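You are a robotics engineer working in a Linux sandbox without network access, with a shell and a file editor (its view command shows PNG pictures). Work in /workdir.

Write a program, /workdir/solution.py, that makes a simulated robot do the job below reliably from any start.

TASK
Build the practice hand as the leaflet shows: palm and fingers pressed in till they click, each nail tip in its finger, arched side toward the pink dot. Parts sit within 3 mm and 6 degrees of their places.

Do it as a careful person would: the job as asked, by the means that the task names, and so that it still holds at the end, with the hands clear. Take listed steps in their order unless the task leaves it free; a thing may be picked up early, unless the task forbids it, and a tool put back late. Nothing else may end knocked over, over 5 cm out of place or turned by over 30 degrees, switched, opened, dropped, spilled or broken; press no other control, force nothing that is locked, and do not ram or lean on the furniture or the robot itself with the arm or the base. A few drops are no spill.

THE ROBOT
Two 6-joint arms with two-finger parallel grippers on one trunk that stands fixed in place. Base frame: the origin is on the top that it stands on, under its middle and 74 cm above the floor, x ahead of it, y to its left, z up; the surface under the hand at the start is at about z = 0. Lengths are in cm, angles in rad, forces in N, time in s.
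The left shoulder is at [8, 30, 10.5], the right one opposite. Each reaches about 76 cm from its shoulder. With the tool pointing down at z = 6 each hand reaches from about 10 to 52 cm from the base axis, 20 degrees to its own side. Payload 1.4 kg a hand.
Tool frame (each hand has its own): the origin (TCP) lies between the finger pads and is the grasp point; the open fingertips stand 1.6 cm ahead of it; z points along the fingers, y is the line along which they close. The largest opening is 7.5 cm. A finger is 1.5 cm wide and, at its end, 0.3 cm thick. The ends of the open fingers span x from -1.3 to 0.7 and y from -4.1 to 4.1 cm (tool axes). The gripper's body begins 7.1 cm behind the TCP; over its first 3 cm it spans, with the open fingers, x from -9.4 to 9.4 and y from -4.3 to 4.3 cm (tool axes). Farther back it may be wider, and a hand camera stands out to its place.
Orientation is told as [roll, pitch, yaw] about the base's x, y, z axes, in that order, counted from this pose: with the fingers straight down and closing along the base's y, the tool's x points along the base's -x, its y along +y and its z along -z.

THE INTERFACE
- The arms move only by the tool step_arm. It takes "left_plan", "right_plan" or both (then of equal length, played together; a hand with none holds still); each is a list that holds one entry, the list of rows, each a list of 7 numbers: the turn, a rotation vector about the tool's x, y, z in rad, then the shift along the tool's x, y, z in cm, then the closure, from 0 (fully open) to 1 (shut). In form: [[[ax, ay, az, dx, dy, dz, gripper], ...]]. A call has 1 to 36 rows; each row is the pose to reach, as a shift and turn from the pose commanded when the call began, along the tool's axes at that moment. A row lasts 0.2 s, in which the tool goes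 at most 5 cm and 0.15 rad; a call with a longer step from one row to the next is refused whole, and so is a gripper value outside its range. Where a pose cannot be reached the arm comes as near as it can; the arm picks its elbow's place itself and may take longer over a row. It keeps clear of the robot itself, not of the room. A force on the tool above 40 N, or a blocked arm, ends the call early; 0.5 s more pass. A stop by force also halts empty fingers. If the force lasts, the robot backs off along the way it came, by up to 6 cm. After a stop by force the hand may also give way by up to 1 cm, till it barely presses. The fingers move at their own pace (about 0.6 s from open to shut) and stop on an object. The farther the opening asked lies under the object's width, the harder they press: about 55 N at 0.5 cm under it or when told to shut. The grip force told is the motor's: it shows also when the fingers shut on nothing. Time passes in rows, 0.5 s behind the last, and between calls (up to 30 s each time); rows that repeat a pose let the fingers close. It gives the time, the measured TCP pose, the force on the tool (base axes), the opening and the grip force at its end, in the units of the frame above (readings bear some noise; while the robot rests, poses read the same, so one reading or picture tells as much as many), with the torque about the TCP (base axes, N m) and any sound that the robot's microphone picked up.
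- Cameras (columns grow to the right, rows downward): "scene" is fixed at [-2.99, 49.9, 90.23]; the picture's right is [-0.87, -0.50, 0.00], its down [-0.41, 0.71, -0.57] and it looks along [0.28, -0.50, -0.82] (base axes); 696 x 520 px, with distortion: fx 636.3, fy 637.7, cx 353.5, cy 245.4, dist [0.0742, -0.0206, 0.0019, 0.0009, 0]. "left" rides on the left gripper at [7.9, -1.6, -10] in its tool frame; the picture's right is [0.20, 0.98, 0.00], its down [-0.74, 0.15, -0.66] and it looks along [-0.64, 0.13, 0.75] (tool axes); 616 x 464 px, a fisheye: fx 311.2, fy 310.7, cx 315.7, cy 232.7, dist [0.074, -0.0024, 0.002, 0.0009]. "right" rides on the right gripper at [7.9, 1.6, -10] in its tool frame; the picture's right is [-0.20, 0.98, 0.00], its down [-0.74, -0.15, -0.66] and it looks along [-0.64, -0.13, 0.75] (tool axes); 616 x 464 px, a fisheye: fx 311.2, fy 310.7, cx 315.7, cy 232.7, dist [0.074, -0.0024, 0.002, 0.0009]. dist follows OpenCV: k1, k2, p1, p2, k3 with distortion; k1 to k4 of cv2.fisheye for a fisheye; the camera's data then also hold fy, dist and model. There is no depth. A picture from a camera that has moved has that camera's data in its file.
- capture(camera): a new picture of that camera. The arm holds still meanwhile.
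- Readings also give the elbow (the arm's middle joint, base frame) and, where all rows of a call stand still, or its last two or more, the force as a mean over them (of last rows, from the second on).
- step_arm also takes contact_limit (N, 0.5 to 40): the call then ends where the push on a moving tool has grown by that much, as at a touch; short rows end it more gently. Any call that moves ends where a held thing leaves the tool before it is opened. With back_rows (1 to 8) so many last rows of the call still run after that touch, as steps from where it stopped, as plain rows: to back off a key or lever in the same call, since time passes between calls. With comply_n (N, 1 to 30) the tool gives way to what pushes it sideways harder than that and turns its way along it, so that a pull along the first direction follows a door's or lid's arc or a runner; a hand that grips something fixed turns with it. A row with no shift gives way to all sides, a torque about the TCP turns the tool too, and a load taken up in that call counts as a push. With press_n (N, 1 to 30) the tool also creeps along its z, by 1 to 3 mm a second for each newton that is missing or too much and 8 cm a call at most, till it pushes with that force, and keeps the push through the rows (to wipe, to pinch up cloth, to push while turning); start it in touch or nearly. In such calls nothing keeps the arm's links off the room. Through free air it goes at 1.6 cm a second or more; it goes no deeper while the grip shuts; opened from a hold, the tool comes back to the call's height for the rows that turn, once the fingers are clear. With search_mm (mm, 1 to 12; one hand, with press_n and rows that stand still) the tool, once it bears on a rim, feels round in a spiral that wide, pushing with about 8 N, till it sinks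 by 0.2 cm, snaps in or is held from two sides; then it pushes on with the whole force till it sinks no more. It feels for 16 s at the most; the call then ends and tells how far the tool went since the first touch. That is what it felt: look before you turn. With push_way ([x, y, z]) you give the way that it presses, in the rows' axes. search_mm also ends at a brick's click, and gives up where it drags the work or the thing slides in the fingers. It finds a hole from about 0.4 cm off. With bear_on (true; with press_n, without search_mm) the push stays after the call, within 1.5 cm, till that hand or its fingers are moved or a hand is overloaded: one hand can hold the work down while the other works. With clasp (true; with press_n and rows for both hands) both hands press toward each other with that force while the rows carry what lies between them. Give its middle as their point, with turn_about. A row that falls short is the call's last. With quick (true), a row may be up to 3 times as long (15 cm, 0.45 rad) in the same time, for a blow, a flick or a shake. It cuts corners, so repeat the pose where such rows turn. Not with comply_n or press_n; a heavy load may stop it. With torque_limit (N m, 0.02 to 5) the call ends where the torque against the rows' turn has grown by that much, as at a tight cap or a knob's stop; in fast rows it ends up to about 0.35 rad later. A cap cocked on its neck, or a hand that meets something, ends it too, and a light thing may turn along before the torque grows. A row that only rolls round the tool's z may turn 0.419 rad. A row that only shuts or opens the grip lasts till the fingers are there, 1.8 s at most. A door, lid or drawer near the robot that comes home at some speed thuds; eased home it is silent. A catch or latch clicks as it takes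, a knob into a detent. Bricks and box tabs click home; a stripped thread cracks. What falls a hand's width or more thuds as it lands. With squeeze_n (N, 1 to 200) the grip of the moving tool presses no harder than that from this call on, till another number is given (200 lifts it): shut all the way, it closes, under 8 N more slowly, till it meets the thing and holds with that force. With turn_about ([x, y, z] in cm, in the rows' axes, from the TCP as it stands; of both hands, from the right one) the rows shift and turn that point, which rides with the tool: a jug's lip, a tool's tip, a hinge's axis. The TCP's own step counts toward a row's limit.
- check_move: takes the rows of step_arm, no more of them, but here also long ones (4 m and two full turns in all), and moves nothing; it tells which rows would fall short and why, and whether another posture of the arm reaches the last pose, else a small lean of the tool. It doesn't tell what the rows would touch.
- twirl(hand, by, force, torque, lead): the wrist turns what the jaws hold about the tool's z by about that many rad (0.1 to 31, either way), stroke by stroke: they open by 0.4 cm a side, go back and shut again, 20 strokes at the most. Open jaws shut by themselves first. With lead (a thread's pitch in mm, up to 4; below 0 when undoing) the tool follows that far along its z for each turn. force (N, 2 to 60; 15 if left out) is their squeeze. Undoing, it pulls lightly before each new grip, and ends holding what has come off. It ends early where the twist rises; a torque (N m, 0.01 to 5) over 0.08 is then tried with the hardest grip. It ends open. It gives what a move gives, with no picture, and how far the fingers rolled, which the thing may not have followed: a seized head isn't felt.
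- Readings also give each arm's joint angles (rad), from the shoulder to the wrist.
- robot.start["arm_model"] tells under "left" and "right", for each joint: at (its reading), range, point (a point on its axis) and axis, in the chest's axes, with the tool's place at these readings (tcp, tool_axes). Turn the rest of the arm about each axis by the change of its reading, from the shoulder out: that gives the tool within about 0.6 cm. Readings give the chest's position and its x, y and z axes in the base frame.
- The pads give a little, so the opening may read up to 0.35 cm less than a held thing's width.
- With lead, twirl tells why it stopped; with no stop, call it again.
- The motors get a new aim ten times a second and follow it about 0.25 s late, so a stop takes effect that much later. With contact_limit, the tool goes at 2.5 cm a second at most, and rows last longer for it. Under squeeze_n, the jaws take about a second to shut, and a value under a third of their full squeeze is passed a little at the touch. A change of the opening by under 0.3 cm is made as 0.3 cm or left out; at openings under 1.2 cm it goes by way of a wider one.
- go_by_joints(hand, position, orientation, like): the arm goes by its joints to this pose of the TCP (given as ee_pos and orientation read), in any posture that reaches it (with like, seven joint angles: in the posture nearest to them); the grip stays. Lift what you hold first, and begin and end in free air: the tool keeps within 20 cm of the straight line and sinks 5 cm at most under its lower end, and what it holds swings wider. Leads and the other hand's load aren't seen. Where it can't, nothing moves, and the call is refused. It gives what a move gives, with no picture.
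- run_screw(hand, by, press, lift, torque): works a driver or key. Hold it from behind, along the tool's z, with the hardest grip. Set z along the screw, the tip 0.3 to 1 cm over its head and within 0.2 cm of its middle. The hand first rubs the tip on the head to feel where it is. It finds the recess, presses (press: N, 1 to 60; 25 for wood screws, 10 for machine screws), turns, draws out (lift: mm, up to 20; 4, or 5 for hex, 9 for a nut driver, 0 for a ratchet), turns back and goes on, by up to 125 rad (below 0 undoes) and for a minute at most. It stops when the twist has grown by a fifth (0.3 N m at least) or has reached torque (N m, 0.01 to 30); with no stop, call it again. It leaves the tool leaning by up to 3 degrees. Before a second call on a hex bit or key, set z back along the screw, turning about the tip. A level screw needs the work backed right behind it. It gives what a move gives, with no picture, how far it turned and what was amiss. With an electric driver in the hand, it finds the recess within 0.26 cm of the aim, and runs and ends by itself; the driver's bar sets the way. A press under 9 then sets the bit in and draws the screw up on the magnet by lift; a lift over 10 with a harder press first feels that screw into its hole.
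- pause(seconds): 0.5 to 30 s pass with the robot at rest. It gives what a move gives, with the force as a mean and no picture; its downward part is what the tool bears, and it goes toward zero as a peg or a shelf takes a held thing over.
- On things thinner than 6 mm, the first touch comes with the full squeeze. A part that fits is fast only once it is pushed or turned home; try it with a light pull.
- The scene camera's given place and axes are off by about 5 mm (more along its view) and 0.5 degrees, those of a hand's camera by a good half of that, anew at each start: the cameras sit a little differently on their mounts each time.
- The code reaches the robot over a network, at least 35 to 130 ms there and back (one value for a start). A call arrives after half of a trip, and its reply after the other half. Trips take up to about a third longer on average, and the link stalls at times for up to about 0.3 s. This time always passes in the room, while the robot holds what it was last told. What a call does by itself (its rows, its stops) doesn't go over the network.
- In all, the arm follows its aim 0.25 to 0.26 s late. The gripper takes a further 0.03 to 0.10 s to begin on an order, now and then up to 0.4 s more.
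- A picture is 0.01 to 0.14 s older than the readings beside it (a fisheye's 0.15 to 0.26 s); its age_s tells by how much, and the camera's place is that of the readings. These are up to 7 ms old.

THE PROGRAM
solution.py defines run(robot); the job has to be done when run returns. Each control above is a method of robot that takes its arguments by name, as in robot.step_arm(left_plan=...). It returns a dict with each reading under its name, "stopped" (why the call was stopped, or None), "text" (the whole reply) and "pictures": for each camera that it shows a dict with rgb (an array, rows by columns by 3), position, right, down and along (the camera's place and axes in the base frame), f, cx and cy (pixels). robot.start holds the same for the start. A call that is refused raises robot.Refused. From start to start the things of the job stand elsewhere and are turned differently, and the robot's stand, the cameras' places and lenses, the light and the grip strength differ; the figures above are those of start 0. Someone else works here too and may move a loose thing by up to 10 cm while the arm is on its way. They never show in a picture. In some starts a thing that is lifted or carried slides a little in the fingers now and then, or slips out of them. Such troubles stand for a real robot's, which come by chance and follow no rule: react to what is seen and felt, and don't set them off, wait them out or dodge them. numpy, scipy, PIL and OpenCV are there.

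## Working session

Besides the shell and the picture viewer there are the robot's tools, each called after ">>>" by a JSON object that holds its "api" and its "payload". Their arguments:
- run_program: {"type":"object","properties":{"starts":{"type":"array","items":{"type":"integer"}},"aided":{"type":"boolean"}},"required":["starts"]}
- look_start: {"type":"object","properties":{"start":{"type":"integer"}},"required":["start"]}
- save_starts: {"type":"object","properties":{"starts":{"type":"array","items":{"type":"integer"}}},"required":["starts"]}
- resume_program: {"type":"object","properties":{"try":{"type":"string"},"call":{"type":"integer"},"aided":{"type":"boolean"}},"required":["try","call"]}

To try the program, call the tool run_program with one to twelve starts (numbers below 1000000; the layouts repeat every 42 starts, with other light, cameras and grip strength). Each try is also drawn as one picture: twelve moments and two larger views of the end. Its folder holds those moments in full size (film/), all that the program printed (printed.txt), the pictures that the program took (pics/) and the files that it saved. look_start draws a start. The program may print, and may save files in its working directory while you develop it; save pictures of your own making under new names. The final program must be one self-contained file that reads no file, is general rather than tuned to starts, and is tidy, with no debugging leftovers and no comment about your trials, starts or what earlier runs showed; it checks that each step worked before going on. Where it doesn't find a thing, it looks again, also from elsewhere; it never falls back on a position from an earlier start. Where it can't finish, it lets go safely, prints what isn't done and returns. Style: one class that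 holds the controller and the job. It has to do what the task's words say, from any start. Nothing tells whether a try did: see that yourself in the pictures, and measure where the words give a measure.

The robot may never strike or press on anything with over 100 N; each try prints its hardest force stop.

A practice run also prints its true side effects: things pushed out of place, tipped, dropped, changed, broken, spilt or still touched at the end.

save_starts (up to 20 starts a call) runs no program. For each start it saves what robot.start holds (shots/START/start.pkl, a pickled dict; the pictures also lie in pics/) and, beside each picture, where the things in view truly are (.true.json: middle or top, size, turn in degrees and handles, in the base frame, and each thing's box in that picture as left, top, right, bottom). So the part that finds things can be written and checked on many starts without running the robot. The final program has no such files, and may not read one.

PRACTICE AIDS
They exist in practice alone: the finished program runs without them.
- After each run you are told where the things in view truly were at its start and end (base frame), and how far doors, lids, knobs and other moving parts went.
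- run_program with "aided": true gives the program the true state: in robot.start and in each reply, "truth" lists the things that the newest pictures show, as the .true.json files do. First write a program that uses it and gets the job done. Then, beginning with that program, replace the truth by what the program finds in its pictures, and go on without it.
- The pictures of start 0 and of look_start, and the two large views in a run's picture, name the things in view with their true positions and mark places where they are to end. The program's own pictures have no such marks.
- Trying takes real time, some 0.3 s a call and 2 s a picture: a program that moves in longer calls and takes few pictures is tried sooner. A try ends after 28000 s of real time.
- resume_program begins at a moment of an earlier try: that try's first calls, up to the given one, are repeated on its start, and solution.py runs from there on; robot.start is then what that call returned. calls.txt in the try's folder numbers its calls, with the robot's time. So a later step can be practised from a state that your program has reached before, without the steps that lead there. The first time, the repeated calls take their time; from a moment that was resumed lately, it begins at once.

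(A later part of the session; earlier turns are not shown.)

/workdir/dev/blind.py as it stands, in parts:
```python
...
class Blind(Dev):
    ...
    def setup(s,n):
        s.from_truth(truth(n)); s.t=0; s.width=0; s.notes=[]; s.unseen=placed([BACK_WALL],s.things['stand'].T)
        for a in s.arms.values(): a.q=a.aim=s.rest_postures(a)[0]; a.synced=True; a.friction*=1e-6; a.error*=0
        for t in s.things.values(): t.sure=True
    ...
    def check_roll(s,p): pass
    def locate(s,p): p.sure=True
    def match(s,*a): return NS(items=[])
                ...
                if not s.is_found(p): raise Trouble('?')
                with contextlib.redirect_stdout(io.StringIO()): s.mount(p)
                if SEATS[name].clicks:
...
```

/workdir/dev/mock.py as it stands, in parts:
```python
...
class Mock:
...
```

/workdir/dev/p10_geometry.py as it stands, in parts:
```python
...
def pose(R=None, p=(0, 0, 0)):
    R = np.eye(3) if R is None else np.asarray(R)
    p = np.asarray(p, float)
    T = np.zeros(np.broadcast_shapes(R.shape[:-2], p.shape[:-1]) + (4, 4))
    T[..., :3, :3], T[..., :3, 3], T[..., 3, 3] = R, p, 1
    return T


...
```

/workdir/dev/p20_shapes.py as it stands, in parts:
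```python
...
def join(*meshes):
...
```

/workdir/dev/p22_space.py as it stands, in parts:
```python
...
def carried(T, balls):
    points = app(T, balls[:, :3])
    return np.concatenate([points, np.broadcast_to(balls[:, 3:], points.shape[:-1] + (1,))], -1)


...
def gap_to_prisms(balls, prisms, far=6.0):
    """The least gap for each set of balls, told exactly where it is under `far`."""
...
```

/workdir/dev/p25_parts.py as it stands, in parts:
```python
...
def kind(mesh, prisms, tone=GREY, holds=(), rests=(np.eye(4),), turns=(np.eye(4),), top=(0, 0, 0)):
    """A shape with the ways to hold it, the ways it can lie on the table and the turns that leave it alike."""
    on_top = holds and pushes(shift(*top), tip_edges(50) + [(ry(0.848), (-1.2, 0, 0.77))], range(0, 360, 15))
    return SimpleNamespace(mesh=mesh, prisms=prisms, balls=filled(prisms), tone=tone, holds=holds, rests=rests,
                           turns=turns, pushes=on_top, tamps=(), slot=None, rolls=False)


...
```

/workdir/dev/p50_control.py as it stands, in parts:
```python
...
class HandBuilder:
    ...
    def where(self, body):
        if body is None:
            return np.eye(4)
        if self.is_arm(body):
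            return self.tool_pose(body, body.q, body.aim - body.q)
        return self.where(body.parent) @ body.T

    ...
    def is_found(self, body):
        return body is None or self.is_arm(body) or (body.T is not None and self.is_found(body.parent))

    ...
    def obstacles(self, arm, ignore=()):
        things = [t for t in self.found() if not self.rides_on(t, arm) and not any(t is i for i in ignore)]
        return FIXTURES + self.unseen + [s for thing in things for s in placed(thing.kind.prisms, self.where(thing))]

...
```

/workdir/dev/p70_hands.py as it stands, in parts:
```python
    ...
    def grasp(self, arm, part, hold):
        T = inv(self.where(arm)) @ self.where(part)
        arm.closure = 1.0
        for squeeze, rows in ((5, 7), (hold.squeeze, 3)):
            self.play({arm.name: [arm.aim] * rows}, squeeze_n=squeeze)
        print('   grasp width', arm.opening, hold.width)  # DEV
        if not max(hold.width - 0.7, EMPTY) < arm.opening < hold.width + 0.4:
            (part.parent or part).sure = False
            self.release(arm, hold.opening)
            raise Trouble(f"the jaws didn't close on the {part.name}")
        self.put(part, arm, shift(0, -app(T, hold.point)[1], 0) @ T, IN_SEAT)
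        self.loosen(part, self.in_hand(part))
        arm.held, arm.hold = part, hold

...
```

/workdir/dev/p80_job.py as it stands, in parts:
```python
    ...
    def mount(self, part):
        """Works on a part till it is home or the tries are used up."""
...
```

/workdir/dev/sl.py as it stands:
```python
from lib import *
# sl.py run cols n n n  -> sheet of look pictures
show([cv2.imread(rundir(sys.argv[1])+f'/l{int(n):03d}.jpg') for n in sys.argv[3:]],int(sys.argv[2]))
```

```bash
cd /workdir/dev; sed -i 's/    def locate(s,p): p.sure=True/    def locate(s,p): p.sure=True\n    def checkpoint(s,t): pass\n    def comes_along(s,*a): return False/; s/s.mount(p)$/s.mount(p)\n                if not p.home: raise Trouble("")/' blind.py
cat > bdrop.py <<'EOF'
from blind import *
for n in map(int,sys.argv[1:]):
    r=np.random.default_rng(n); out=[]; t0=time.time()
    for k in range(2):
        s=Blind(Mock(n)); s.setup(n); names=list(SEATS); i=8+r.integers(5); p=s.things[names[i]]
        if not s.is_found(p) or not s.is_found(s.things['stand']): continue
        for m in names[:i]: s.put(s.things[m],s.things[SEATS[m].base],SEATS[m].T,IN_SEAT)
        a,b=s.where(p)[:3,3],s.where(s.things['stand'])[:3,3]
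        while 1:
            at=(a+r.uniform(0,1)*(b-a)+r.normal(0,6,3))*[1,1,0]; T=pose(rz(r.uniform(-3.2,3.2)),at)@p.kind.rests[r.integers(2)]
            if gap_to_prisms(carried(T,p.kind.balls),s.obstacles(s.arms['left'],[p]))>0: break
        s.lay(p,T,0.1,0.02); p.fell=True
        try:
            with contextlib.redirect_stdout(io.StringIO()): s.mount(p)
        except RuntimeError: pass
        out.append('%s@%.0f,%.0f g%.1f %s %s'%(p.name[:2],at[0],at[1],gap_to_prisms(carried(T,p.kind.balls),s.obstacles(s.arms['left'],[p])),','.join(s.notes),'OK' if p.home else 'FAIL'))
    print(n,' | '.join(out),'%.0f'%(time.time()-t0),flush=True)
EOF
(timeout 550 python bdrop.py $(seq 0 4 41) >/tmp/b0.txt 2>&1 &) ; timeout 550 python bdrop.py $(seq 1 4 41) >/tmp/b1.txt 2>&1; sleep 15; cat /tmp/b0.txt /tmp/b1.txt | cut -c1-260
```

```text
0 bl@27,-7 g4.4 H,H,r1.1,tl0.6 OK | ye@27,-1 g5.9 H,H,r1.3,tl0.6 OK 9
4 te@43,-3 g2.7 S,H,H,r1.2,tl0.6 OK | te@21,-13 g6.0 H,H,r1.3,tl0.6 OK 16
8 te@28,-7 g2.2 H,H,r1.4,tr0.6 OK | ye@33,-17 g5.0 H,H,r1.3,tr0.6 OK 8
12 te@22,0 g6.0 H,H,r1.2,tl0.6 OK | ye@24,1 g6.0 H,H,r1.3,tl0.6 OK 7
16 ye@18,8 g0.8 H,H,lE1.1,tl0.6 OK | re@27,-4 g0.0 S,L,L,L,L,L,L,L,L,L FAIL 51
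20 bl@34,-16 g4.3 H,H,r1.1,tr0.9 OK | re@20,5 g1.4 H,H,r0.9,tl0.7 OK 15
24 pu@39,-17 g4.1 H,H,rE1.4,tl0.7 OK | ye@21,-14 g6.0 H,H,l1.2,tr0.6 OK 10
28 te@27,-4 g0.3 S,H,H,r1.4,tl0.7 OK | bl@26,2 g2.5 H,H,lE3.2,tr0.6 OK 28
32 bl@31,-17 g0.8 S,H,H,r1.3,tr0.7 OK | te@18,-15 g5.0 H,H,r1.2,tr0.7 OK 20
36 pu@26,-14 g2.1 H,H,r1.1,tl0.7 OK | bl@21,6 g3.6 H,H,r1.1,tl0.7 OK 11
40 ye@28,-2 g1.7 H,H,r1.4,tr0.6 OK | te@26,-3 g3.5 H,H,r1.4,tr0.6 OK 8
1 ye@27,-6 g2.4 H,H,r1.2,tl0.6 OK | ye@20,-7 g4.7 H,H,r1.3,tl0.6 OK 7
5 te@30,-8 g0.2 S,S,L,H,H,rE2.0,tr0.6 OK | pu@33,-12 g4.8 H,H,l1.1,tr0.6 OK 25
9 ye@11,-3 g5.6 H,H,l1.2,tl0.9 OK | bl@23,-7 g0.9 S,H,H,r1.1,tl0.9 OK 28
13 bl@41,21 g0.1 S,H,H,lE2.7,tl0.6 OK | te@31,4 g1.3 H,H,r1.8,tl0.6 OK 15
17 te@28,-5 g0.9 S,H,H,r1.4,tr0.6 OK | ye@21,-6 g3.2 H,H,l1.2,tr0.6 OK 17
21 pu@20,-5 g6.0 H,H,l1.3,tr0.6 OK | pu@26,4 g6.0 H,H,l1.2,tr0.6 OK 7
25 ye@15,-16 g0.3 S,H,H,r1.2,tl0.6 OK | pu@46,12 g2.4 S,H,H,l1.5,tl0.6 OK 25
29 bl@28,-5 g0.6 S,L,H,H,r1.2,tl0.6 OK | te@22,5 g6.0 H,H,r1.3,tl0.6 OK 22
33 bl@38,-7 g4.4 H,H,r1.2,tl0.6 OK | bl@45,-6 g2.2 H,H,r1.2,tl0.6 OK 7
37 re@25,2 g3.1 H,H,l1.3,tl0.6 OK | bl@22,-17 g0.5 S,H,H,r1.2,tl0.6 OK 24
41 te@33,-11 g1.3 H,H,r1.2,tl0.7 OK | bl@34,-11 g1.8 H,H,r1.2,tr0.6 OK 7
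```

```bash
cd /workdir/dev; cp b_drop.py ../solution.py
```

```text
(no output)
```

>>> {"api": "run_program", "payload": {"starts": [168,171,180,182], "aided": true}}

```text
start 168: the program ran to its end; ended at 2771 s after 1295 calls; force stops 0; side effects: none; picture: runs/044_start168/film.png
truly, at the start (base frame, cm): wrist cuff middle [35.6, 35.4, 0.5], turned -117.0 degrees; wrist piece middle [53.6, 34.1, 1.5], turned 43.0 degrees; yellow nail tip middle [18.4, -3.9, 2.2], turned -92.0 degrees; purple nail tip middle [17.8, -17.5, 2.2], turned -92.0 degrees; teal nail tip middle [18.2, -7.3, 2.2], turned -92.0 degrees; blue nail tip middle [17.9, -14.1, 2.2], turned -92.0 degrees; red nail tip middle [18.1, -10.7, 2.2], turned -92.0 degrees; palm middle [21.9, 19.9, 1.7], turned -116.0 degrees; long finger middle [38.9, -19.7, 5.3], turned -103.0 degrees; medium finger middle [41.7, -7.5, 4.8], turned -103.0 degrees; medium finger middle [39.9, -15.7, 4.8], turned -103.0 degrees; short finger middle [21.5, 8.3, 0.9], turned -76.0 degrees; thumb middle [34.0, -32.4, 0.9], turned -21.0 degrees; finger rack middle [40.8, -11.6, 0.9], turned -103.0 degrees; hand stand middle [36.0, 10.0, 3.8], turned -90.0 degrees; practice hand leaflet middle [61.5, -7.4, 13.3], turned -88.0 degrees
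truly, at the end (base frame, cm): wrist cuff middle [35.6, 35.4, 0.5], turned -117.0 degrees; wrist piece middle [53.6, 34.1, 1.5], turned 43.0 degrees; yellow nail tip middle [18.4, -3.9, 2.2], turned -92.0 degrees; purple nail tip middle [17.9, -17.5, 2.2], turned -92.0 degrees; teal nail tip middle [18.3, -7.3, 2.2], turned -92.0 degrees; blue nail tip middle [26.8, -2.1, 0.2], turned -114.0 degrees; red nail tip middle [18.1, -10.7, 2.2], turned -92.0 degrees; palm middle [21.9, 19.9, 1.7], turned -116.0 degrees; long finger middle [38.9, -19.7, 5.3], turned -103.0 degrees; medium finger middle [41.7, -7.5, 4.8], turned -103.0 degrees; medium finger middle [39.9, -15.7, 4.8], turned -103.0 degrees; short finger middle [21.5, 8.3, 0.9], turned -76.0 degrees; thumb middle [34.0, -32.4, 0.9], turned -21.0 degrees
RES teal nail False [18.3, -7.3, 2.2] 11.0 0 t 2770.9

start 171: the program ran to its end; ended at 1572 s after 731 calls; force stops 0; side effects: none; picture: runs/044_start171/film.png
truly, at the start (base frame, cm): wrist cuff middle [22.5, 25.0, 0.5], turned 179.0 degrees; wrist piece middle [48.0, 8.5, 1.5], turned 176.0 degrees; yellow nail tip middle [30.5, -16.0, 2.2], turned -113.0 degrees; purple nail tip middle [25.3, -28.5, 2.2], turned -113.0 degrees; teal nail tip middle [29.2, -19.1, 2.2], turned -113.0 degrees; blue nail tip middle [26.6, -25.4, 2.2], turned -113.0 degrees; red nail tip middle [27.9, -22.2, 2.2], turned -113.0 degrees; palm middle [45.3, 30.4, 1.7], turned 107.0 degrees; long finger middle [43.1, -28.0, 5.3], turned -79.0 degrees; medium finger middle [40.7, -15.6, 4.8], turned -79.0 degrees; medium finger middle [42.3, -23.9, 4.8], turned -79.0 degrees; short finger middle [46.9, 4.0, 0.9], turned 70.0 degrees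; thumb middle [34.7, 24.3, 0.9], turned -87.0 degrees; finger rack middle [41.5, -19.7, 0.9], turned -79.0 degrees; tip rack middle [27.9, -22.2, 0.7], turned -113.0 degrees; practice hand leaflet middle [60.5, -27.1, 13.3], turned -96.0 degrees
truly, at the end (base frame, cm): wrist cuff middle [22.5, 25.0, 0.5], turned 179.0 degrees; wrist piece middle [48.0, 8.5, 1.5], turned 176.0 degrees; yellow nail tip middle [42.8, -28.1, 9.5], turned -79.0 degrees; purple nail tip middle [40.5, -15.6, 8.4], turned -79.0 degrees; teal nail tip middle [42.0, -23.9, 8.4], turned -78.0 degrees; red nail tip middle [28.3, -22.4, 2.1], turned -111.0 degrees; palm middle [45.3, 30.4, 1.7], turned 107.0 degrees; long finger middle [43.1, -28.0, 5.3], turned -79.0 degrees; medium finger middle [40.8, -15.6, 4.8], turned -79.0 degrees; medium finger middle [42.3, -23.9, 4.8], turned -78.0 degrees; short finger middle [46.9, 4.0, 0.9], turned 70.0 degrees; thumb middle [34.7, 24.3, 0.9], turned -87.0 degrees; tip rack middle [28.1, -22.3, 0.7], turned -111.0 degrees; finger rack middle [41.5, -19.7, 0.9], turned -79.0 degrees; practice hand leaflet middle [60.5, -27.1, 13.3], turned -96.0 degrees
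RES teal nail True [42.0, -23.9, 8.4] 1.0 0 t 1572.2

start 180: the program ran to its end; ended at 1330 s after 624 calls; force stops 0; side effects: none; picture: runs/044_start180/film.png
truly, at the start (base frame, cm): wrist cuff middle [49.0, 11.0, 0.5], turned 153.0 degrees; wrist piece middle [36.5, 18.9, 1.5], turned 90.0 degrees; purple nail tip middle [22.5, -16.5, 2.2], turned -55.0 degrees; palm middle [21.2, 27.7, 1.7], turned -179.0 degrees; long finger middle [44.5, -24.0, 5.3], turned -86.0 degrees; medium finger middle [43.5, -11.4, 4.8], turned -86.0 degrees; medium finger middle [44.2, -19.8, 4.8], turned -86.0 degrees; short finger middle [33.5, -14.6, 0.9], turned -134.0 degrees; thumb middle [23.8, 7.4, 0.9], turned 175.0 degrees; finger rack middle [43.9, -15.6, 0.9], turned -86.0 degrees; practice hand leaflet middle [61.3, -28.6, 13.3], turned -94.0 degrees; hand stand middle [36.0, 5.0, 3.8], turned -90.0 degrees; tip rack middle [18.6, -10.9, 0.7], turned -55.0 degrees
truly, at the end (base frame, cm): wrist cuff middle [49.0, 11.0, 0.5], turned 153.0 degrees; wrist piece middle [36.5, 18.9, 1.5], turned 90.0 degrees; yellow nail tip middle [44.2, -24.0, 9.5], turned -86.0 degrees; purple nail tip middle [43.3, -11.5, 8.4], turned -87.0 degrees; teal nail tip middle [43.9, -19.8, 8.4], turned -85.0 degrees; blue nail tip middle [20.9, -13.4, 2.2], turned -54.0 degrees; red nail tip middle [18.9, -10.7, 2.2], turned -54.0 degrees; palm middle [21.2, 27.7, 1.7], turned -179.0 degrees; long finger middle [44.5, -23.9, 5.3], turned -86.0 degrees; medium finger middle [43.6, -11.4, 4.8], turned -87.0 degrees; medium finger middle [44.2, -19.8, 4.8], turned -85.0 degrees; short finger middle [33.5, -14.6, 0.9], turned -134.0 degrees; thumb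 middle [23.8, 7.4, 0.9], turned 175.0 degrees; practice hand leaflet middle [61.3, -28.6, 13.3], turned -94.0 degrees; finger rack middle [43.9, -15.6, 0.9], turned -86.0 degrees
RES teal nail True [43.9, -19.8, 8.4] 1.0 0 t 1330.3

start 182: the program ran to its end; ended at 1645 s after 784 calls; force stops 0; side effects: none; picture: runs/044_start182/film.png
truly, at the start (base frame, cm): wrist cuff middle [29.8, 20.9, 0.5], turned -2.0 degrees; wrist piece middle [34.8, 29.9, 1.5], turned -130.0 degrees; yellow nail tip middle [11.1, -9.5, 2.2], turned -65.0 degrees; purple nail tip middle [17.0, -21.8, 2.2], turned -65.0 degrees; teal nail tip middle [12.6, -12.6, 2.2], turned -65.0 degrees; blue nail tip middle [15.5, -18.7, 2.2], turned -65.0 degrees; red nail tip middle [14.1, -15.6, 2.2], turned -65.0 degrees; palm middle [42.6, 7.5, 1.7], turned 62.0 degrees; long finger middle [31.3, -22.6, 5.3], turned -128.0 degrees; medium finger middle [39.0, -12.6, 4.8], turned -128.0 degrees; medium finger middle [33.9, -19.3, 4.8], turned -128.0 degrees; short finger middle [29.5, -34.3, 0.9], turned -68.0 degrees; thumb middle [13.1, 18.5, 0.9], turned 170.0 degrees; finger rack middle [36.4, -15.9, 0.9], turned -128.0 degrees; hand stand middle [26.0, 10.0, 3.8], turned -90.0 degrees; practice hand leaflet middle [61.4, -7.7, 13.3], turned -90.0 degrees
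truly, at the end (base frame, cm): wrist cuff middle [29.8, 20.9, 0.5], turned -2.0 degrees; wrist piece middle [34.8, 29.9, 1.5], turned -130.0 degrees; yellow nail tip middle [31.1, -22.4, 9.5], turned -127.0 degrees; purple nail tip middle [38.9, -12.4, 8.4], turned -130.0 degrees; teal nail tip middle [33.7, -19.0, 8.4], turned -128.0 degrees; blue nail tip middle [15.4, -18.8, 2.2], turned -58.0 degrees; red nail tip middle [13.9, -15.7, 2.2], turned -58.0 degrees; palm middle [42.6, 7.5, 1.7], turned 62.0 degrees; long finger middle [31.3, -22.6, 5.3], turned -128.0 degrees; medium finger middle [39.1, -12.6, 4.8], turned -130.0 degrees; medium finger middle [33.9, -19.2, 4.8], turned -128.0 degrees; short finger middle [29.5, -34.3, 0.9], turned -68.0 degrees; thumb middle [13.1, 18.5, 0.9], turned 170.0 degrees; finger rack middle [36.5, -15.9, 0.9], turned -128.0 degrees
RES teal nail True [33.7, -19.0, 8.4] 0.0 0 t 1644.8
```

```bash
cd /workdir/dev; head -70 ../runs/044_start168/log.txt | cut -c1-210 | grep -v "close_in\|cal "; for r in 171 180 182; do echo == $r; grep "^pick\|grasp width\|nail: \|^held\|RES\|^shove" ../runs/044_start$r/log.txt | sed 's/tool z.*//; s/.* nail: the .* nail /  T:/; s/grasp width/g/; s/\(shove [a-z]*\).*/\1/' | tr '\n' ' ' | sed 's/pick /\n/g; s/  */ /g' | cut -c1-250; done
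```

```text
      search 1 stand+2.3/78,2.3/78
      leaflet 12 1.86
      search 13 finge+2.3/81,2.2/74 tip r-1.4/35,1.2/35
      search 14 cuff+2.3/78,2.3/78 wrist-1.1/18,1.1/17 palm+2.3/79,0.9/16 thumb-1.5/38,1.4/36 short-1.3/29,1.1/16
      search 15 finge+2.3/100
      search 16 wrist-1.5/39,1.5/38 thumb-2.0/61,1.9/53 short+2.3/70,2.1/59 palm+2.4/80,2.4/81
      search 17 finge+2.3/100
      search 18 wrist+2.4/76,2.4/75 thumb-1.5/38,1.5/37 palm+2.4/80,2.4/100 short+2.3/100,1.5/42
      search 19 tip r+2.0/74,1.5/40 finge+2.3/100,2.3/77
      search 20 wrist+2.4/100 palm+2.4/100 short+2.3/100
      search 21 thumb-2.2/69,2.0/56 wrist+2.4/100,1.2/24 palm+2.4/100,2.2/81 short+2.3/72,2.3/100
      search 22 thumb-0.8/7,0.8/8 wrist+2.4/100,1.7/45 palm+2.4/100,1.9/76 short+2.3/100,0.9/12
      search 23 thumb-1.5/40,1.5/38 wrist+2.5/80,2.5/80 palm+2.4/100 short+2.3/100,1.1/19
      search 24 thumb-2.0/56,2.0/56 wrist+2.5/100 palm+2.4/100 short+2.3/100,2.2/66
      search 25 thumb-1.6/48,1.6/43 wrist+2.5/100,1.3/33 palm+2.5/78,2.4/79 short+2.3/100,1.7/50
      search 26 thumb+2.4/76,2.4/76 wrist+2.5/100 palm+2.5/100 short+2.3/100,1.8/43
== checkpoint survey: call 84 t=189
errors stand:0.5,0 leafl:0.6,1 finge:0.6,0 tip r:0.2,180 cuff:0.5,0 wrist:0.7,1 palm:0.6,0 thumb:0.4,4 short:0.5,5
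      look 27 tip ra q0.80 try0 strain 7 r:tip 83/193 r:teal62/44 r:red 78/56 r:blue50/51 r:purp5/44
      look 28 purple q0.34 try26 strain 4 r:tip 83/193 r:teal63/44 r:red 79/56 r:blue51/51 r:purp38/44
      search 29 tip r+0.0/100
      look 30 tip ra q0.80 try0 strain 1 r:tip 83/192 r:teal64/44 r:red 78/56 r:blue51/51 r:purp6/45
      look 31 purple q0.34 try26 strain 3 r:tip 83/193 r:teal63/45 r:red 79/56 r:blue51/51 r:purp38/44
      look 32 tip ra q0.80 try0 strain 7 r:tip 83/155 r:red 64/26 r:blue41/43 r:purp5/48
      look 33 purple q0.06 try26 strain 3 r:tip 83/156 r:red 62/26 r:blue43/43 r:purp7/45
      search 34 tip r+0.0/100
      look 35 tip ra q0.80 try0 strain 4 r:tip 83/157 r:red 64/25 r:blue44/43 r:purp6/49
      look 36 purple q0.09 try26 strain 3 r:tip 83/157 r:red 68/25 r:blue43/44 r:purp10/40
      look 37 tip ra q0.76 try8 strain 4 r:tip 84/58 r:blue27/49 r:purp8/43
      look 38 purple q0.08 try26 strain 1 r:tip 84/59 r:blue28/49 r:purp9/43
      search 39 tip r+0.0/100
      look 40 tip ra q0.77 try8 strain 0 r:tip 84/59 r:blue27/49 r:purp8/43
      look 41 purple q0.17 try26 strain 0 r:tip 85/56 r:blue26/49 r:purp19/48
      search 42 
      search 43 
      search 44 
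      search 45 
      search 46 
      search 47 
      search 48 
      search 49 
      search 50 
      search 51 
      search 52 
      search 53 
      search 54 
      search 55 
      search 56 
      search 57 
      search 58 
      search 59 
      search 60 
      search 61 
      search 62 
      search 63 
      search 64 
      search 65 
      search 66 
      search 67 
      search 68 
== 171

purple nail right 1.0 g 0.21 0.32 purple nail: DROPPED 
purple nail right 11.3 g 3.42 3.52 held inf 12.8 g 1.08 1.2 held inf 8.4 g 0.93 1.0 held 0.9 False == checkpoint purple nail: call 215 t=460 RES purple nail True [40.5, -15.6, 8.4] 0.0 0 t 464.6 
yellow nail right 1.1 g 0.21 0.32 yellow nail: DROPPED 
yellow nail right 12.7 g 3.42 3.52 held inf 10.7 g 1.05 1.2 held inf None 
yellow nail right 12.5 g 3.42 3.52 held inf 12.9 g 1.08 1.2 held inf None 
yellow nail right 12.4 g 3.42 3.52 held inf 10.8 T:is arched the other way held inf 10.6 g 1.08 1.2 held inf 4.6 T:is arched the other way held inf 4.7 g 0.21 0.32 held 1.1 False == checkpoint yellow nail: call 445 t=936 RES yellow nail True [42.8, -
teal nail right 1.0 g 0.21 0.32 teal nail: DROPPED shove right 
teal nail left 12.1 teal nail: the jaws don't get to the teal nail 
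teal nail right 12.2 g 3.42 3.52 held inf None 
teal nail left 11.8 T:isn't where it was 
teal nail left 12.8 teal nail: the jaws don't get to the teal nail 
teal nail right 12.2 g 3.42 3.52 held inf 10.5 g 1.11 1.2 held inf 5.5 g 0.21 0.32 held inf 7.6 g 0.24 0.32 held inf 3.7 g 0.24 0.32 held 1.3 False == checkpoint teal nail: call 729 t=1568 RES teal nail True [42.0, -23.9, 8.4] 1.0 0 t 1572.2 
== 180

purple nail right 1.0 g 0.23 0.32 purple nail: DROPPED 
purple nail right 11.2 g 3.42 3.52 held inf 9.7 g 1.09 1.2 held inf 4.6 g 0.23 0.32 held 1.0 False == checkpoint purple nail: call 193 t=382 RES purple nail True [43.3, -11.5, 8.4] -1.0 0 t 387.2 
yellow nail right 1.1 g 0.19 0.32 yellow nail: DROPPED T:is arched the other way shove left 
yellow nail right 101.7 g 3.42 3.52 held inf 10.5 T:is arched the other way held inf 12.7 g 1.1 1.2 held inf 8.4 T:is arched the other way held inf None 
yellow nail left 101.7 g 3.42 3.52 held inf None 
yellow nail right 12.9 g 3.41 3.52 held inf 11.2 g 0.24 0.32 held inf 5.8 g 0.24 0.32 T:doesn't show in the jaws held 1.3 False T:doesn't go into its place held inf 7.9 g 0.29 0.32 held inf 3.8 g 0.23 0.32 held 1.2 False == checkpoint yellow nail: ca
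teal nail right 1.0 g 0.23 0.32 teal nail: DROPPED 
teal nail right 11.0 teal nail: the jaws don't get to the teal nail 
teal nail right 11.6 g 3.42 3.52 held inf 9.9 g 1.06 1.2 held inf 4.9 g 0.19 0.32 held 0.9 False == checkpoint teal nail: call 622 t=1325 RES teal nail True [43.9, -19.8, 8.4] 1.0 0 t 1330.3 
== 182

purple nail right 1.0 g 0.23 0.32 purple nail: DROPPED 
purple nail right 11.7 purple nail: the jaws don't get to the purple nail 
purple nail right 11.7 g 3.42 3.52 held inf 9.3 g 1.06 1.2 held inf 5.1 g 0.21 0.32 held 1.0 False == checkpoint purple nail: call 236 t=498 RES purple nail True [38.9, -12.4, 8.4] -2.0 0 t 501.3 
yellow nail right 0.9 g 0.23 0.32 yellow nail: DROPPED 
yellow nail left 101.7 g 3.42 3.52 T:is arched the other way held inf 13.4 yellow nail: no room for the right arm held inf 13.9 T:is arched the other way held inf None T:is arched the other way 
yellow nail right 11.2 T:isn't where it was 
yellow nail right 12.1 g 3.42 3.52 held inf 9.4 T:slipped out of the right hand 
yellow nail right 11.4 g 3.42 3.52 held inf 9.5 g 1.08 1.2 held inf None 
yellow nail right 11.5 g 3.42 3.52 T:is arched the other way held inf 9.6 g 1.08 1.2 held inf 5.2 g 0.23 0.32 T:is arched the other way held inf 7.5 g 0.24 0.32 held inf 3.6 g 0.21 0.32 held 0.7 False == checkpoint yellow nail: call 507 t=1055 RES ye
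teal nail right 0.9 g 0.23 0.32 teal nail: DROPPED shove left 
teal nail right 11.2 g 3.44 3.52 held inf 9.2 g 1.09 1.2 held inf 4.8 g 0.23 0.32 held 1.2 False == checkpoint teal nail: call 782 t=1641 RES teal nail True [33.7, -19.0, 8.4] 0.0 0 t 1644.8 
```

```bash
cd /workdir/dev; python sl.py 044_start168 3 19 29 34 27 28 32; cat p30_vision.py
```

```text
# ---------------------------------------------------------------- fitting shapes to pictures

OPPONENT = np.array([[0.3, 0.5, 0.2], [1.6, -1.6, 0], [0.5, 0.5, -1.0]], np.float32)


def chroma(rgb):
    r, g, b = np.moveaxis(np.log(np.maximum(rgb, 0) + 4), -1, 0)
    return np.stack([r - g, (r + g) / 2 - b], -1)


def likeness(rgb, tones):
    """How well colours go with tones, from 0 to 1; lenient, for light and shade."""
    want = TONES[tones]
    return 1 / (1 + (norm(chroma(rgb) - want) / (0.13 + 0.35 * norm(want))) ** 4)


def sample(image, pixels):
    xy = np.asarray(pixels, np.float32)
    return cv2.remap(image, xy[..., 0], xy[..., 1], cv2.INTER_CUBIC, borderMode=cv2.BORDER_REPLICATE)


def subset(points, keep):
    return SimpleNamespace(**{key: value[keep] for key, value in vars(points).items()})


def outline(pic, mesh, T, gap):
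    """Points, `gap` pixels apart, on the outline and the creases of a mesh at T in the camera's frame."""
    corners = app(T, mesh.corners)
    front = (((mesh.normals @ T[:3, :3].T) * corners[mesh.faces[:, 0]]).sum(1) < 0)[mesh.sides]
    rim = front[:, 0] != front[:, 1]
    edge = np.flatnonzero((rim | (mesh.sharp & front[:, 0])) & (mesh.tones != UNSEEN))
    ends = corners[mesh.edges[edge]]
    lengths = norm(np.diff(project(pic, ends), axis=1))[:, 0] * (ends[..., 2].min(1) > 1)
    marks = np.r_[0, np.cumsum(lengths)]
    gap = max(gap, marks[-1] / 450)
    at = np.arange(gap / 2, marks[-1], gap)
    k = np.searchsorted(marks, at) - 1
    share, edge, a, b = ((at - marks[k]) / lengths[k])[:, None], edge[k], ends[k, 0], ends[k, 1]
    point = a + (b - a) * share
    pixel = project(pic, point)
    normal = unit(project(pic, point + 0.01 * unit(b - a)) - pixel)[:, ::-1] * [1, -1]
    face = corners[mesh.faces[np.where(front[edge, 0], *mesh.sides[edge].T)]].mean(1)
    normal *= -np.sign(((project(pic, point + 0.01 * unit(face - point)) - pixel) * normal).sum(1))[:, None]
    points = SimpleNamespace(point=point, local=app(inv(T), point), pixel=pixel, normal=normal, edge=edge,
                             share=share, tone=mesh.tones[edge], rim=rim[edge])
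    return subset(points, in_picture(pic, pixel))


def depth(directions, mesh, T):
    """The distance along unit rays to a mesh; infinite where they miss it."""
    corners, result = app(T, mesh.corners), np.full(len(directions), np.inf)
    middle = (corners.max(0) + corners.min(0)) / 2
    beyond = middle @ middle - norm(corners - middle).max() ** 2
    near = np.flatnonzero(directions @ middle > np.sqrt(beyond)) if beyond > 0 else np.arange(len(directions))
    if len(near):
        normals, faces = mesh.normals @ T[:3, :3].T, corners[mesh.faces]
        offsets = (normals * faces[:, 0]).sum(1)
        normals, faces, offsets = normals[offsets < 0], faces[offsets < 0], offsets[offsets < 0]
        walls, d = np.cross(faces, np.roll(faces, -1, 1)).astype(np.float32), directions[near].astype(np.float32)
        i, j = np.nonzero((d @ walls[:, 0].T <= 0) & (d @ walls[:, 1].T <= 0) & (d @ walls[:, 2].T <= 0))
        np.minimum.at(result, near[i], offsets[j] / np.minimum((d[i] * normals[j]).sum(1), -1e-9))
    return result


def behind_balls(points, balls):
    """Which points are hidden from the origin; both may come in stacks."""
    along = unit(points) @ np.swapaxes(balls[..., :3], -1, -2)
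    clear = (norm(balls[..., :3]) ** 2 - balls[..., 3] ** 2)[..., None, :]
    return ((along > 0) & (along < norm(points)[..., None]) & (along ** 2 > clear)).any(-1)


def seen_outline(item, gap=3.0, apart=0.0):
    """The outline of an item, without what other things hide or nearly hide, and creases that run close by its rim."""
    pic = item.pic
    points = outline(pic, item.mesh, item.T, gap)
    if len(points.point):
        points = subset(points, depth(unit(points.point), item.mesh, item.T) > norm(points.point) - 0.1)
        points = subset(points, ~behind_balls(points.point, pic["balls"]))
    beside = rays(pic, np.vstack([points.pixel + side * points.normal for side in (-2.5, 2.5)]))
    nearest = np.full(len(beside), np.inf)
    for other in pic["items"]:
        if other is not item:
            nearest = np.minimum(nearest, depth(beside, other.mesh, other.T))
    points = subset(points, nearest.reshape(2, -1).min(0) > norm(points.point) - 0.3)
    alike = abs(points.normal @ points.normal[points.rim].T) > 0.8
    return subset(points, points.rim | ~(alike & (cdist(points.pixel, points.pixel[points.rim]) < apart)).any(1))


def edge_worth(points, inner, outer, contrast, plain):
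    """How much steps of colour look like the edges that are expected at these points."""
    tone, rim = points.tone[:, None], points.rim[:, None]
    inside, outside = likeness(inner, tone), likeness(outer, tone)
    fits = np.where(rim, inside * (1 - 0.6 * outside * (tone != GREY)), np.maximum(inside, outside))
    return contrast ** 2 / (contrast ** 2 + plain ** 2) * (0.1 + 0.9 * fits)


def grain(soft):
    """The usual step of colour that noise alone makes in a picture."""
    colours = cv2.blur(soft, (1, 3))[60:-60, 60:-60] @ OPPONENT.T
    return np.median(norm(colours[:, 2:] - (colours[:, 1:-1] + colours[:, :-2]) / 2))


def find_edges(pic, points, reach):
    """Adds to each point the four best steps of colour across its line: offsets in pixels, and worth."""
    steps = np.arange(-reach - 2, reach + 2.01, 0.5)
    line = points.pixel[:, None] + steps[:, None] * points.normal[:, None]
    along = (points.normal[:, ::-1] * [-1, 1])[:, None]
    profile = sum(sample(pic["soft"], line + k * along) for k in (-1, 0, 1)) / 3
    colours, at = profile @ OPPONENT.T, (steps[3:] + steps[:-3])[1:-1] / 2
    rise = norm(colours[:, 3:] - colours[:, :-3])
    beyond_noise = np.sqrt(np.maximum(rise ** 2 - (2 * pic["grain"]) ** 2, 0))
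    contrast = (beyond_noise / ((colours[:, 3:, 0] + colours[:, :-3, 0]) / 2 + 25))[:, 1:-1]
    contrast *= (rise[:, 1:-1] > rise[:, :-2]) & (rise[:, 1:-1] >= rise[:, 2:])
    i, k = np.arange(len(rise))[:, None], np.argsort(-contrast * np.exp(-0.5 * (at / reach) ** 2), axis=1)[:, :4]
    a, b, c = rise[i, k], rise[i, k + 1], rise[i, k + 2]
    points.offsets = at[k] + 0.25 * np.clip((a - c) / np.minimum(a - 2 * b + c, -1e-6), -2, 2)
    worth = edge_worth(points, profile[i, np.maximum(k - 2, 0)], profile[i, np.minimum(k + 7, len(steps) - 1)],
                       contrast[i, k], 0.05)
    points.worth = worth * np.sqrt(contrast[i, k] / (contrast[i, k].max(1, keepdims=True) + 1e-6))


def pixel_rates(pic, T, local):
    """Where points of a body appear, and how fast they move there with a small motion of the body."""
    point = app(T, local)
    pixel = project(pic, point)
    rates = np.stack([project(pic, point + 1e-3 * axis) - pixel for axis in T[:3, :3].T], -1) * 1e3
    return pixel, np.concatenate([rates, np.cross(local[:, None], rates)], -1)


def misfit(item, sigma):
    """For each point: how far off its edge lies, how sure that is, and the rates for the item's motion."""
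    points = item.points
    pixel, rates = pixel_rates(item.pic, item.T, points.local)
    offsets = points.offsets - ((pixel - points.pixel) * points.normal).sum(1)[:, None]
    odds = points.worth * np.exp(-0.5 * (offsets / sigma) ** 2)
    total = odds.sum(1)
    return ((odds ** 2 * offsets).sum(1) / ((odds ** 2).sum(1) + 1e-12), total / (total + 0.15),
            np.einsum("ni,nij->nj", points.normal, rates))


def best_shift(item, points, spread):
    """The shift in the picture, within a 2 x 2 covariance, that lays an outline best on edges."""
    reach = min(3 * np.sqrt(np.linalg.eigvalsh(spread)[1]), 60)
    step = max(1.5, reach / 16)
    shifts = np.stack(grid(*[np.arange(-(reach // step), reach // step + 1) * step] * 2), -1)
    far = ((shifts @ np.linalg.inv(spread)) * shifts).sum(1)
    shifts, far = shifts[far < 10], far[far < 10]
    points = subset(points, slice(None, None, 1 + len(points.point) // 100))
    inner, outer = (sample(item.pic["soft"], (points.pixel + side * points.normal)[:, None] + shifts)
                    for side in (-0.5 - step, 0.5 + step))
    contrast = norm((inner - outer) @ OPPONENT.T) / ((inner + outer) @ OPPONENT[0] / 2 + 25)
    return shifts[np.argmax(edge_worth(points, inner, outer, contrast, 0.12).mean(0) - 0.008 * far)]


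def fit_items(items, expected, spread):
    """Moves items onto the edges in their pictures.

    Their motions (six numbers each) are known beforehand as a mean and a covariance. Gives the
    fitted motions and the weight that the pictures lend them; each item gets a score from 0 to 1.
    """
    starts, motions, size = [item.T for item in items], np.zeros(len(expected)), len(expected)
    slots = [slice(k, k + 6) for k in range(0, size, 6)]

    def carry():
        for item, start, slot in zip(items, starts, slots):
            item.T = start @ nudge(motions[slot])

    unsure, reach = spread.copy(), 2.0
    for item, slot in zip(items, slots):
        points = seen_outline(item, 4.0)
        if len(points.point) < 12:
            continue
        rates = pixel_rates(item.pic, item.T, points.local)[1]
        mean = rates.mean(0)
        blur = mean @ unsure[slot, slot] @ mean.T + 0.5 * np.eye(2)
        if np.trace(blur) > 2.5 ** 2:
            gain = unsure[:, slot] @ mean.T @ np.linalg.inv(blur + np.eye(2))
            motions += gain @ best_shift(item, points, blur)
            unsure -= gain @ mean @ unsure[slot]
            carry()
        reach = max(reach, 2.5 * np.sqrt(np.einsum("nij,jk,nik->", rates, unsure[slot, slot], rates) / len(rates)))
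    for reach in [r for r in (12, 6) if r < 1.7 * reach] + [3, 2]:
        for item in items:
            item.points = seen_outline(item, 4.0 if reach > 2 else 2.5, reach + 2.5)
            if len(item.points.point):
                find_edges(item.pic, item.points, reach)
        for sigma in np.geomspace(reach / 2, max(reach / 6, 0.6), 4):
            weight, pull = np.zeros((size, size)), np.zeros(size)
            for item, slot in zip(items, slots):
                if len(item.points.point):
                    off, sure, rates = misfit(item, sigma)
                    rates = np.c_[rates, item.points.rim]
                    weighted = rates.T * sure * (reach > 2 or sure.mean() > 0.35) / (1.5 * sigma) ** 2
                    H, b = weighted @ rates, weighted @ off
                    swell = H[:6, 6] / (H[6, 6] + 1 / 0.25 ** 2)
                    weight[slot, slot], pull[slot] = H[:6, :6] - np.outer(swell, H[6, :6]), b[:6] - swell * b[6]
            motions = expected + spread @ np.linalg.solve(np.eye(size) + weight @ spread,
                                                          pull + weight @ (motions - expected))
            carry()
    for item in items:
        item.count = len(item.points.point)
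        item.score = misfit(item, 0.8)[1].mean() if item.count else 0.0
    return motions, weight
```

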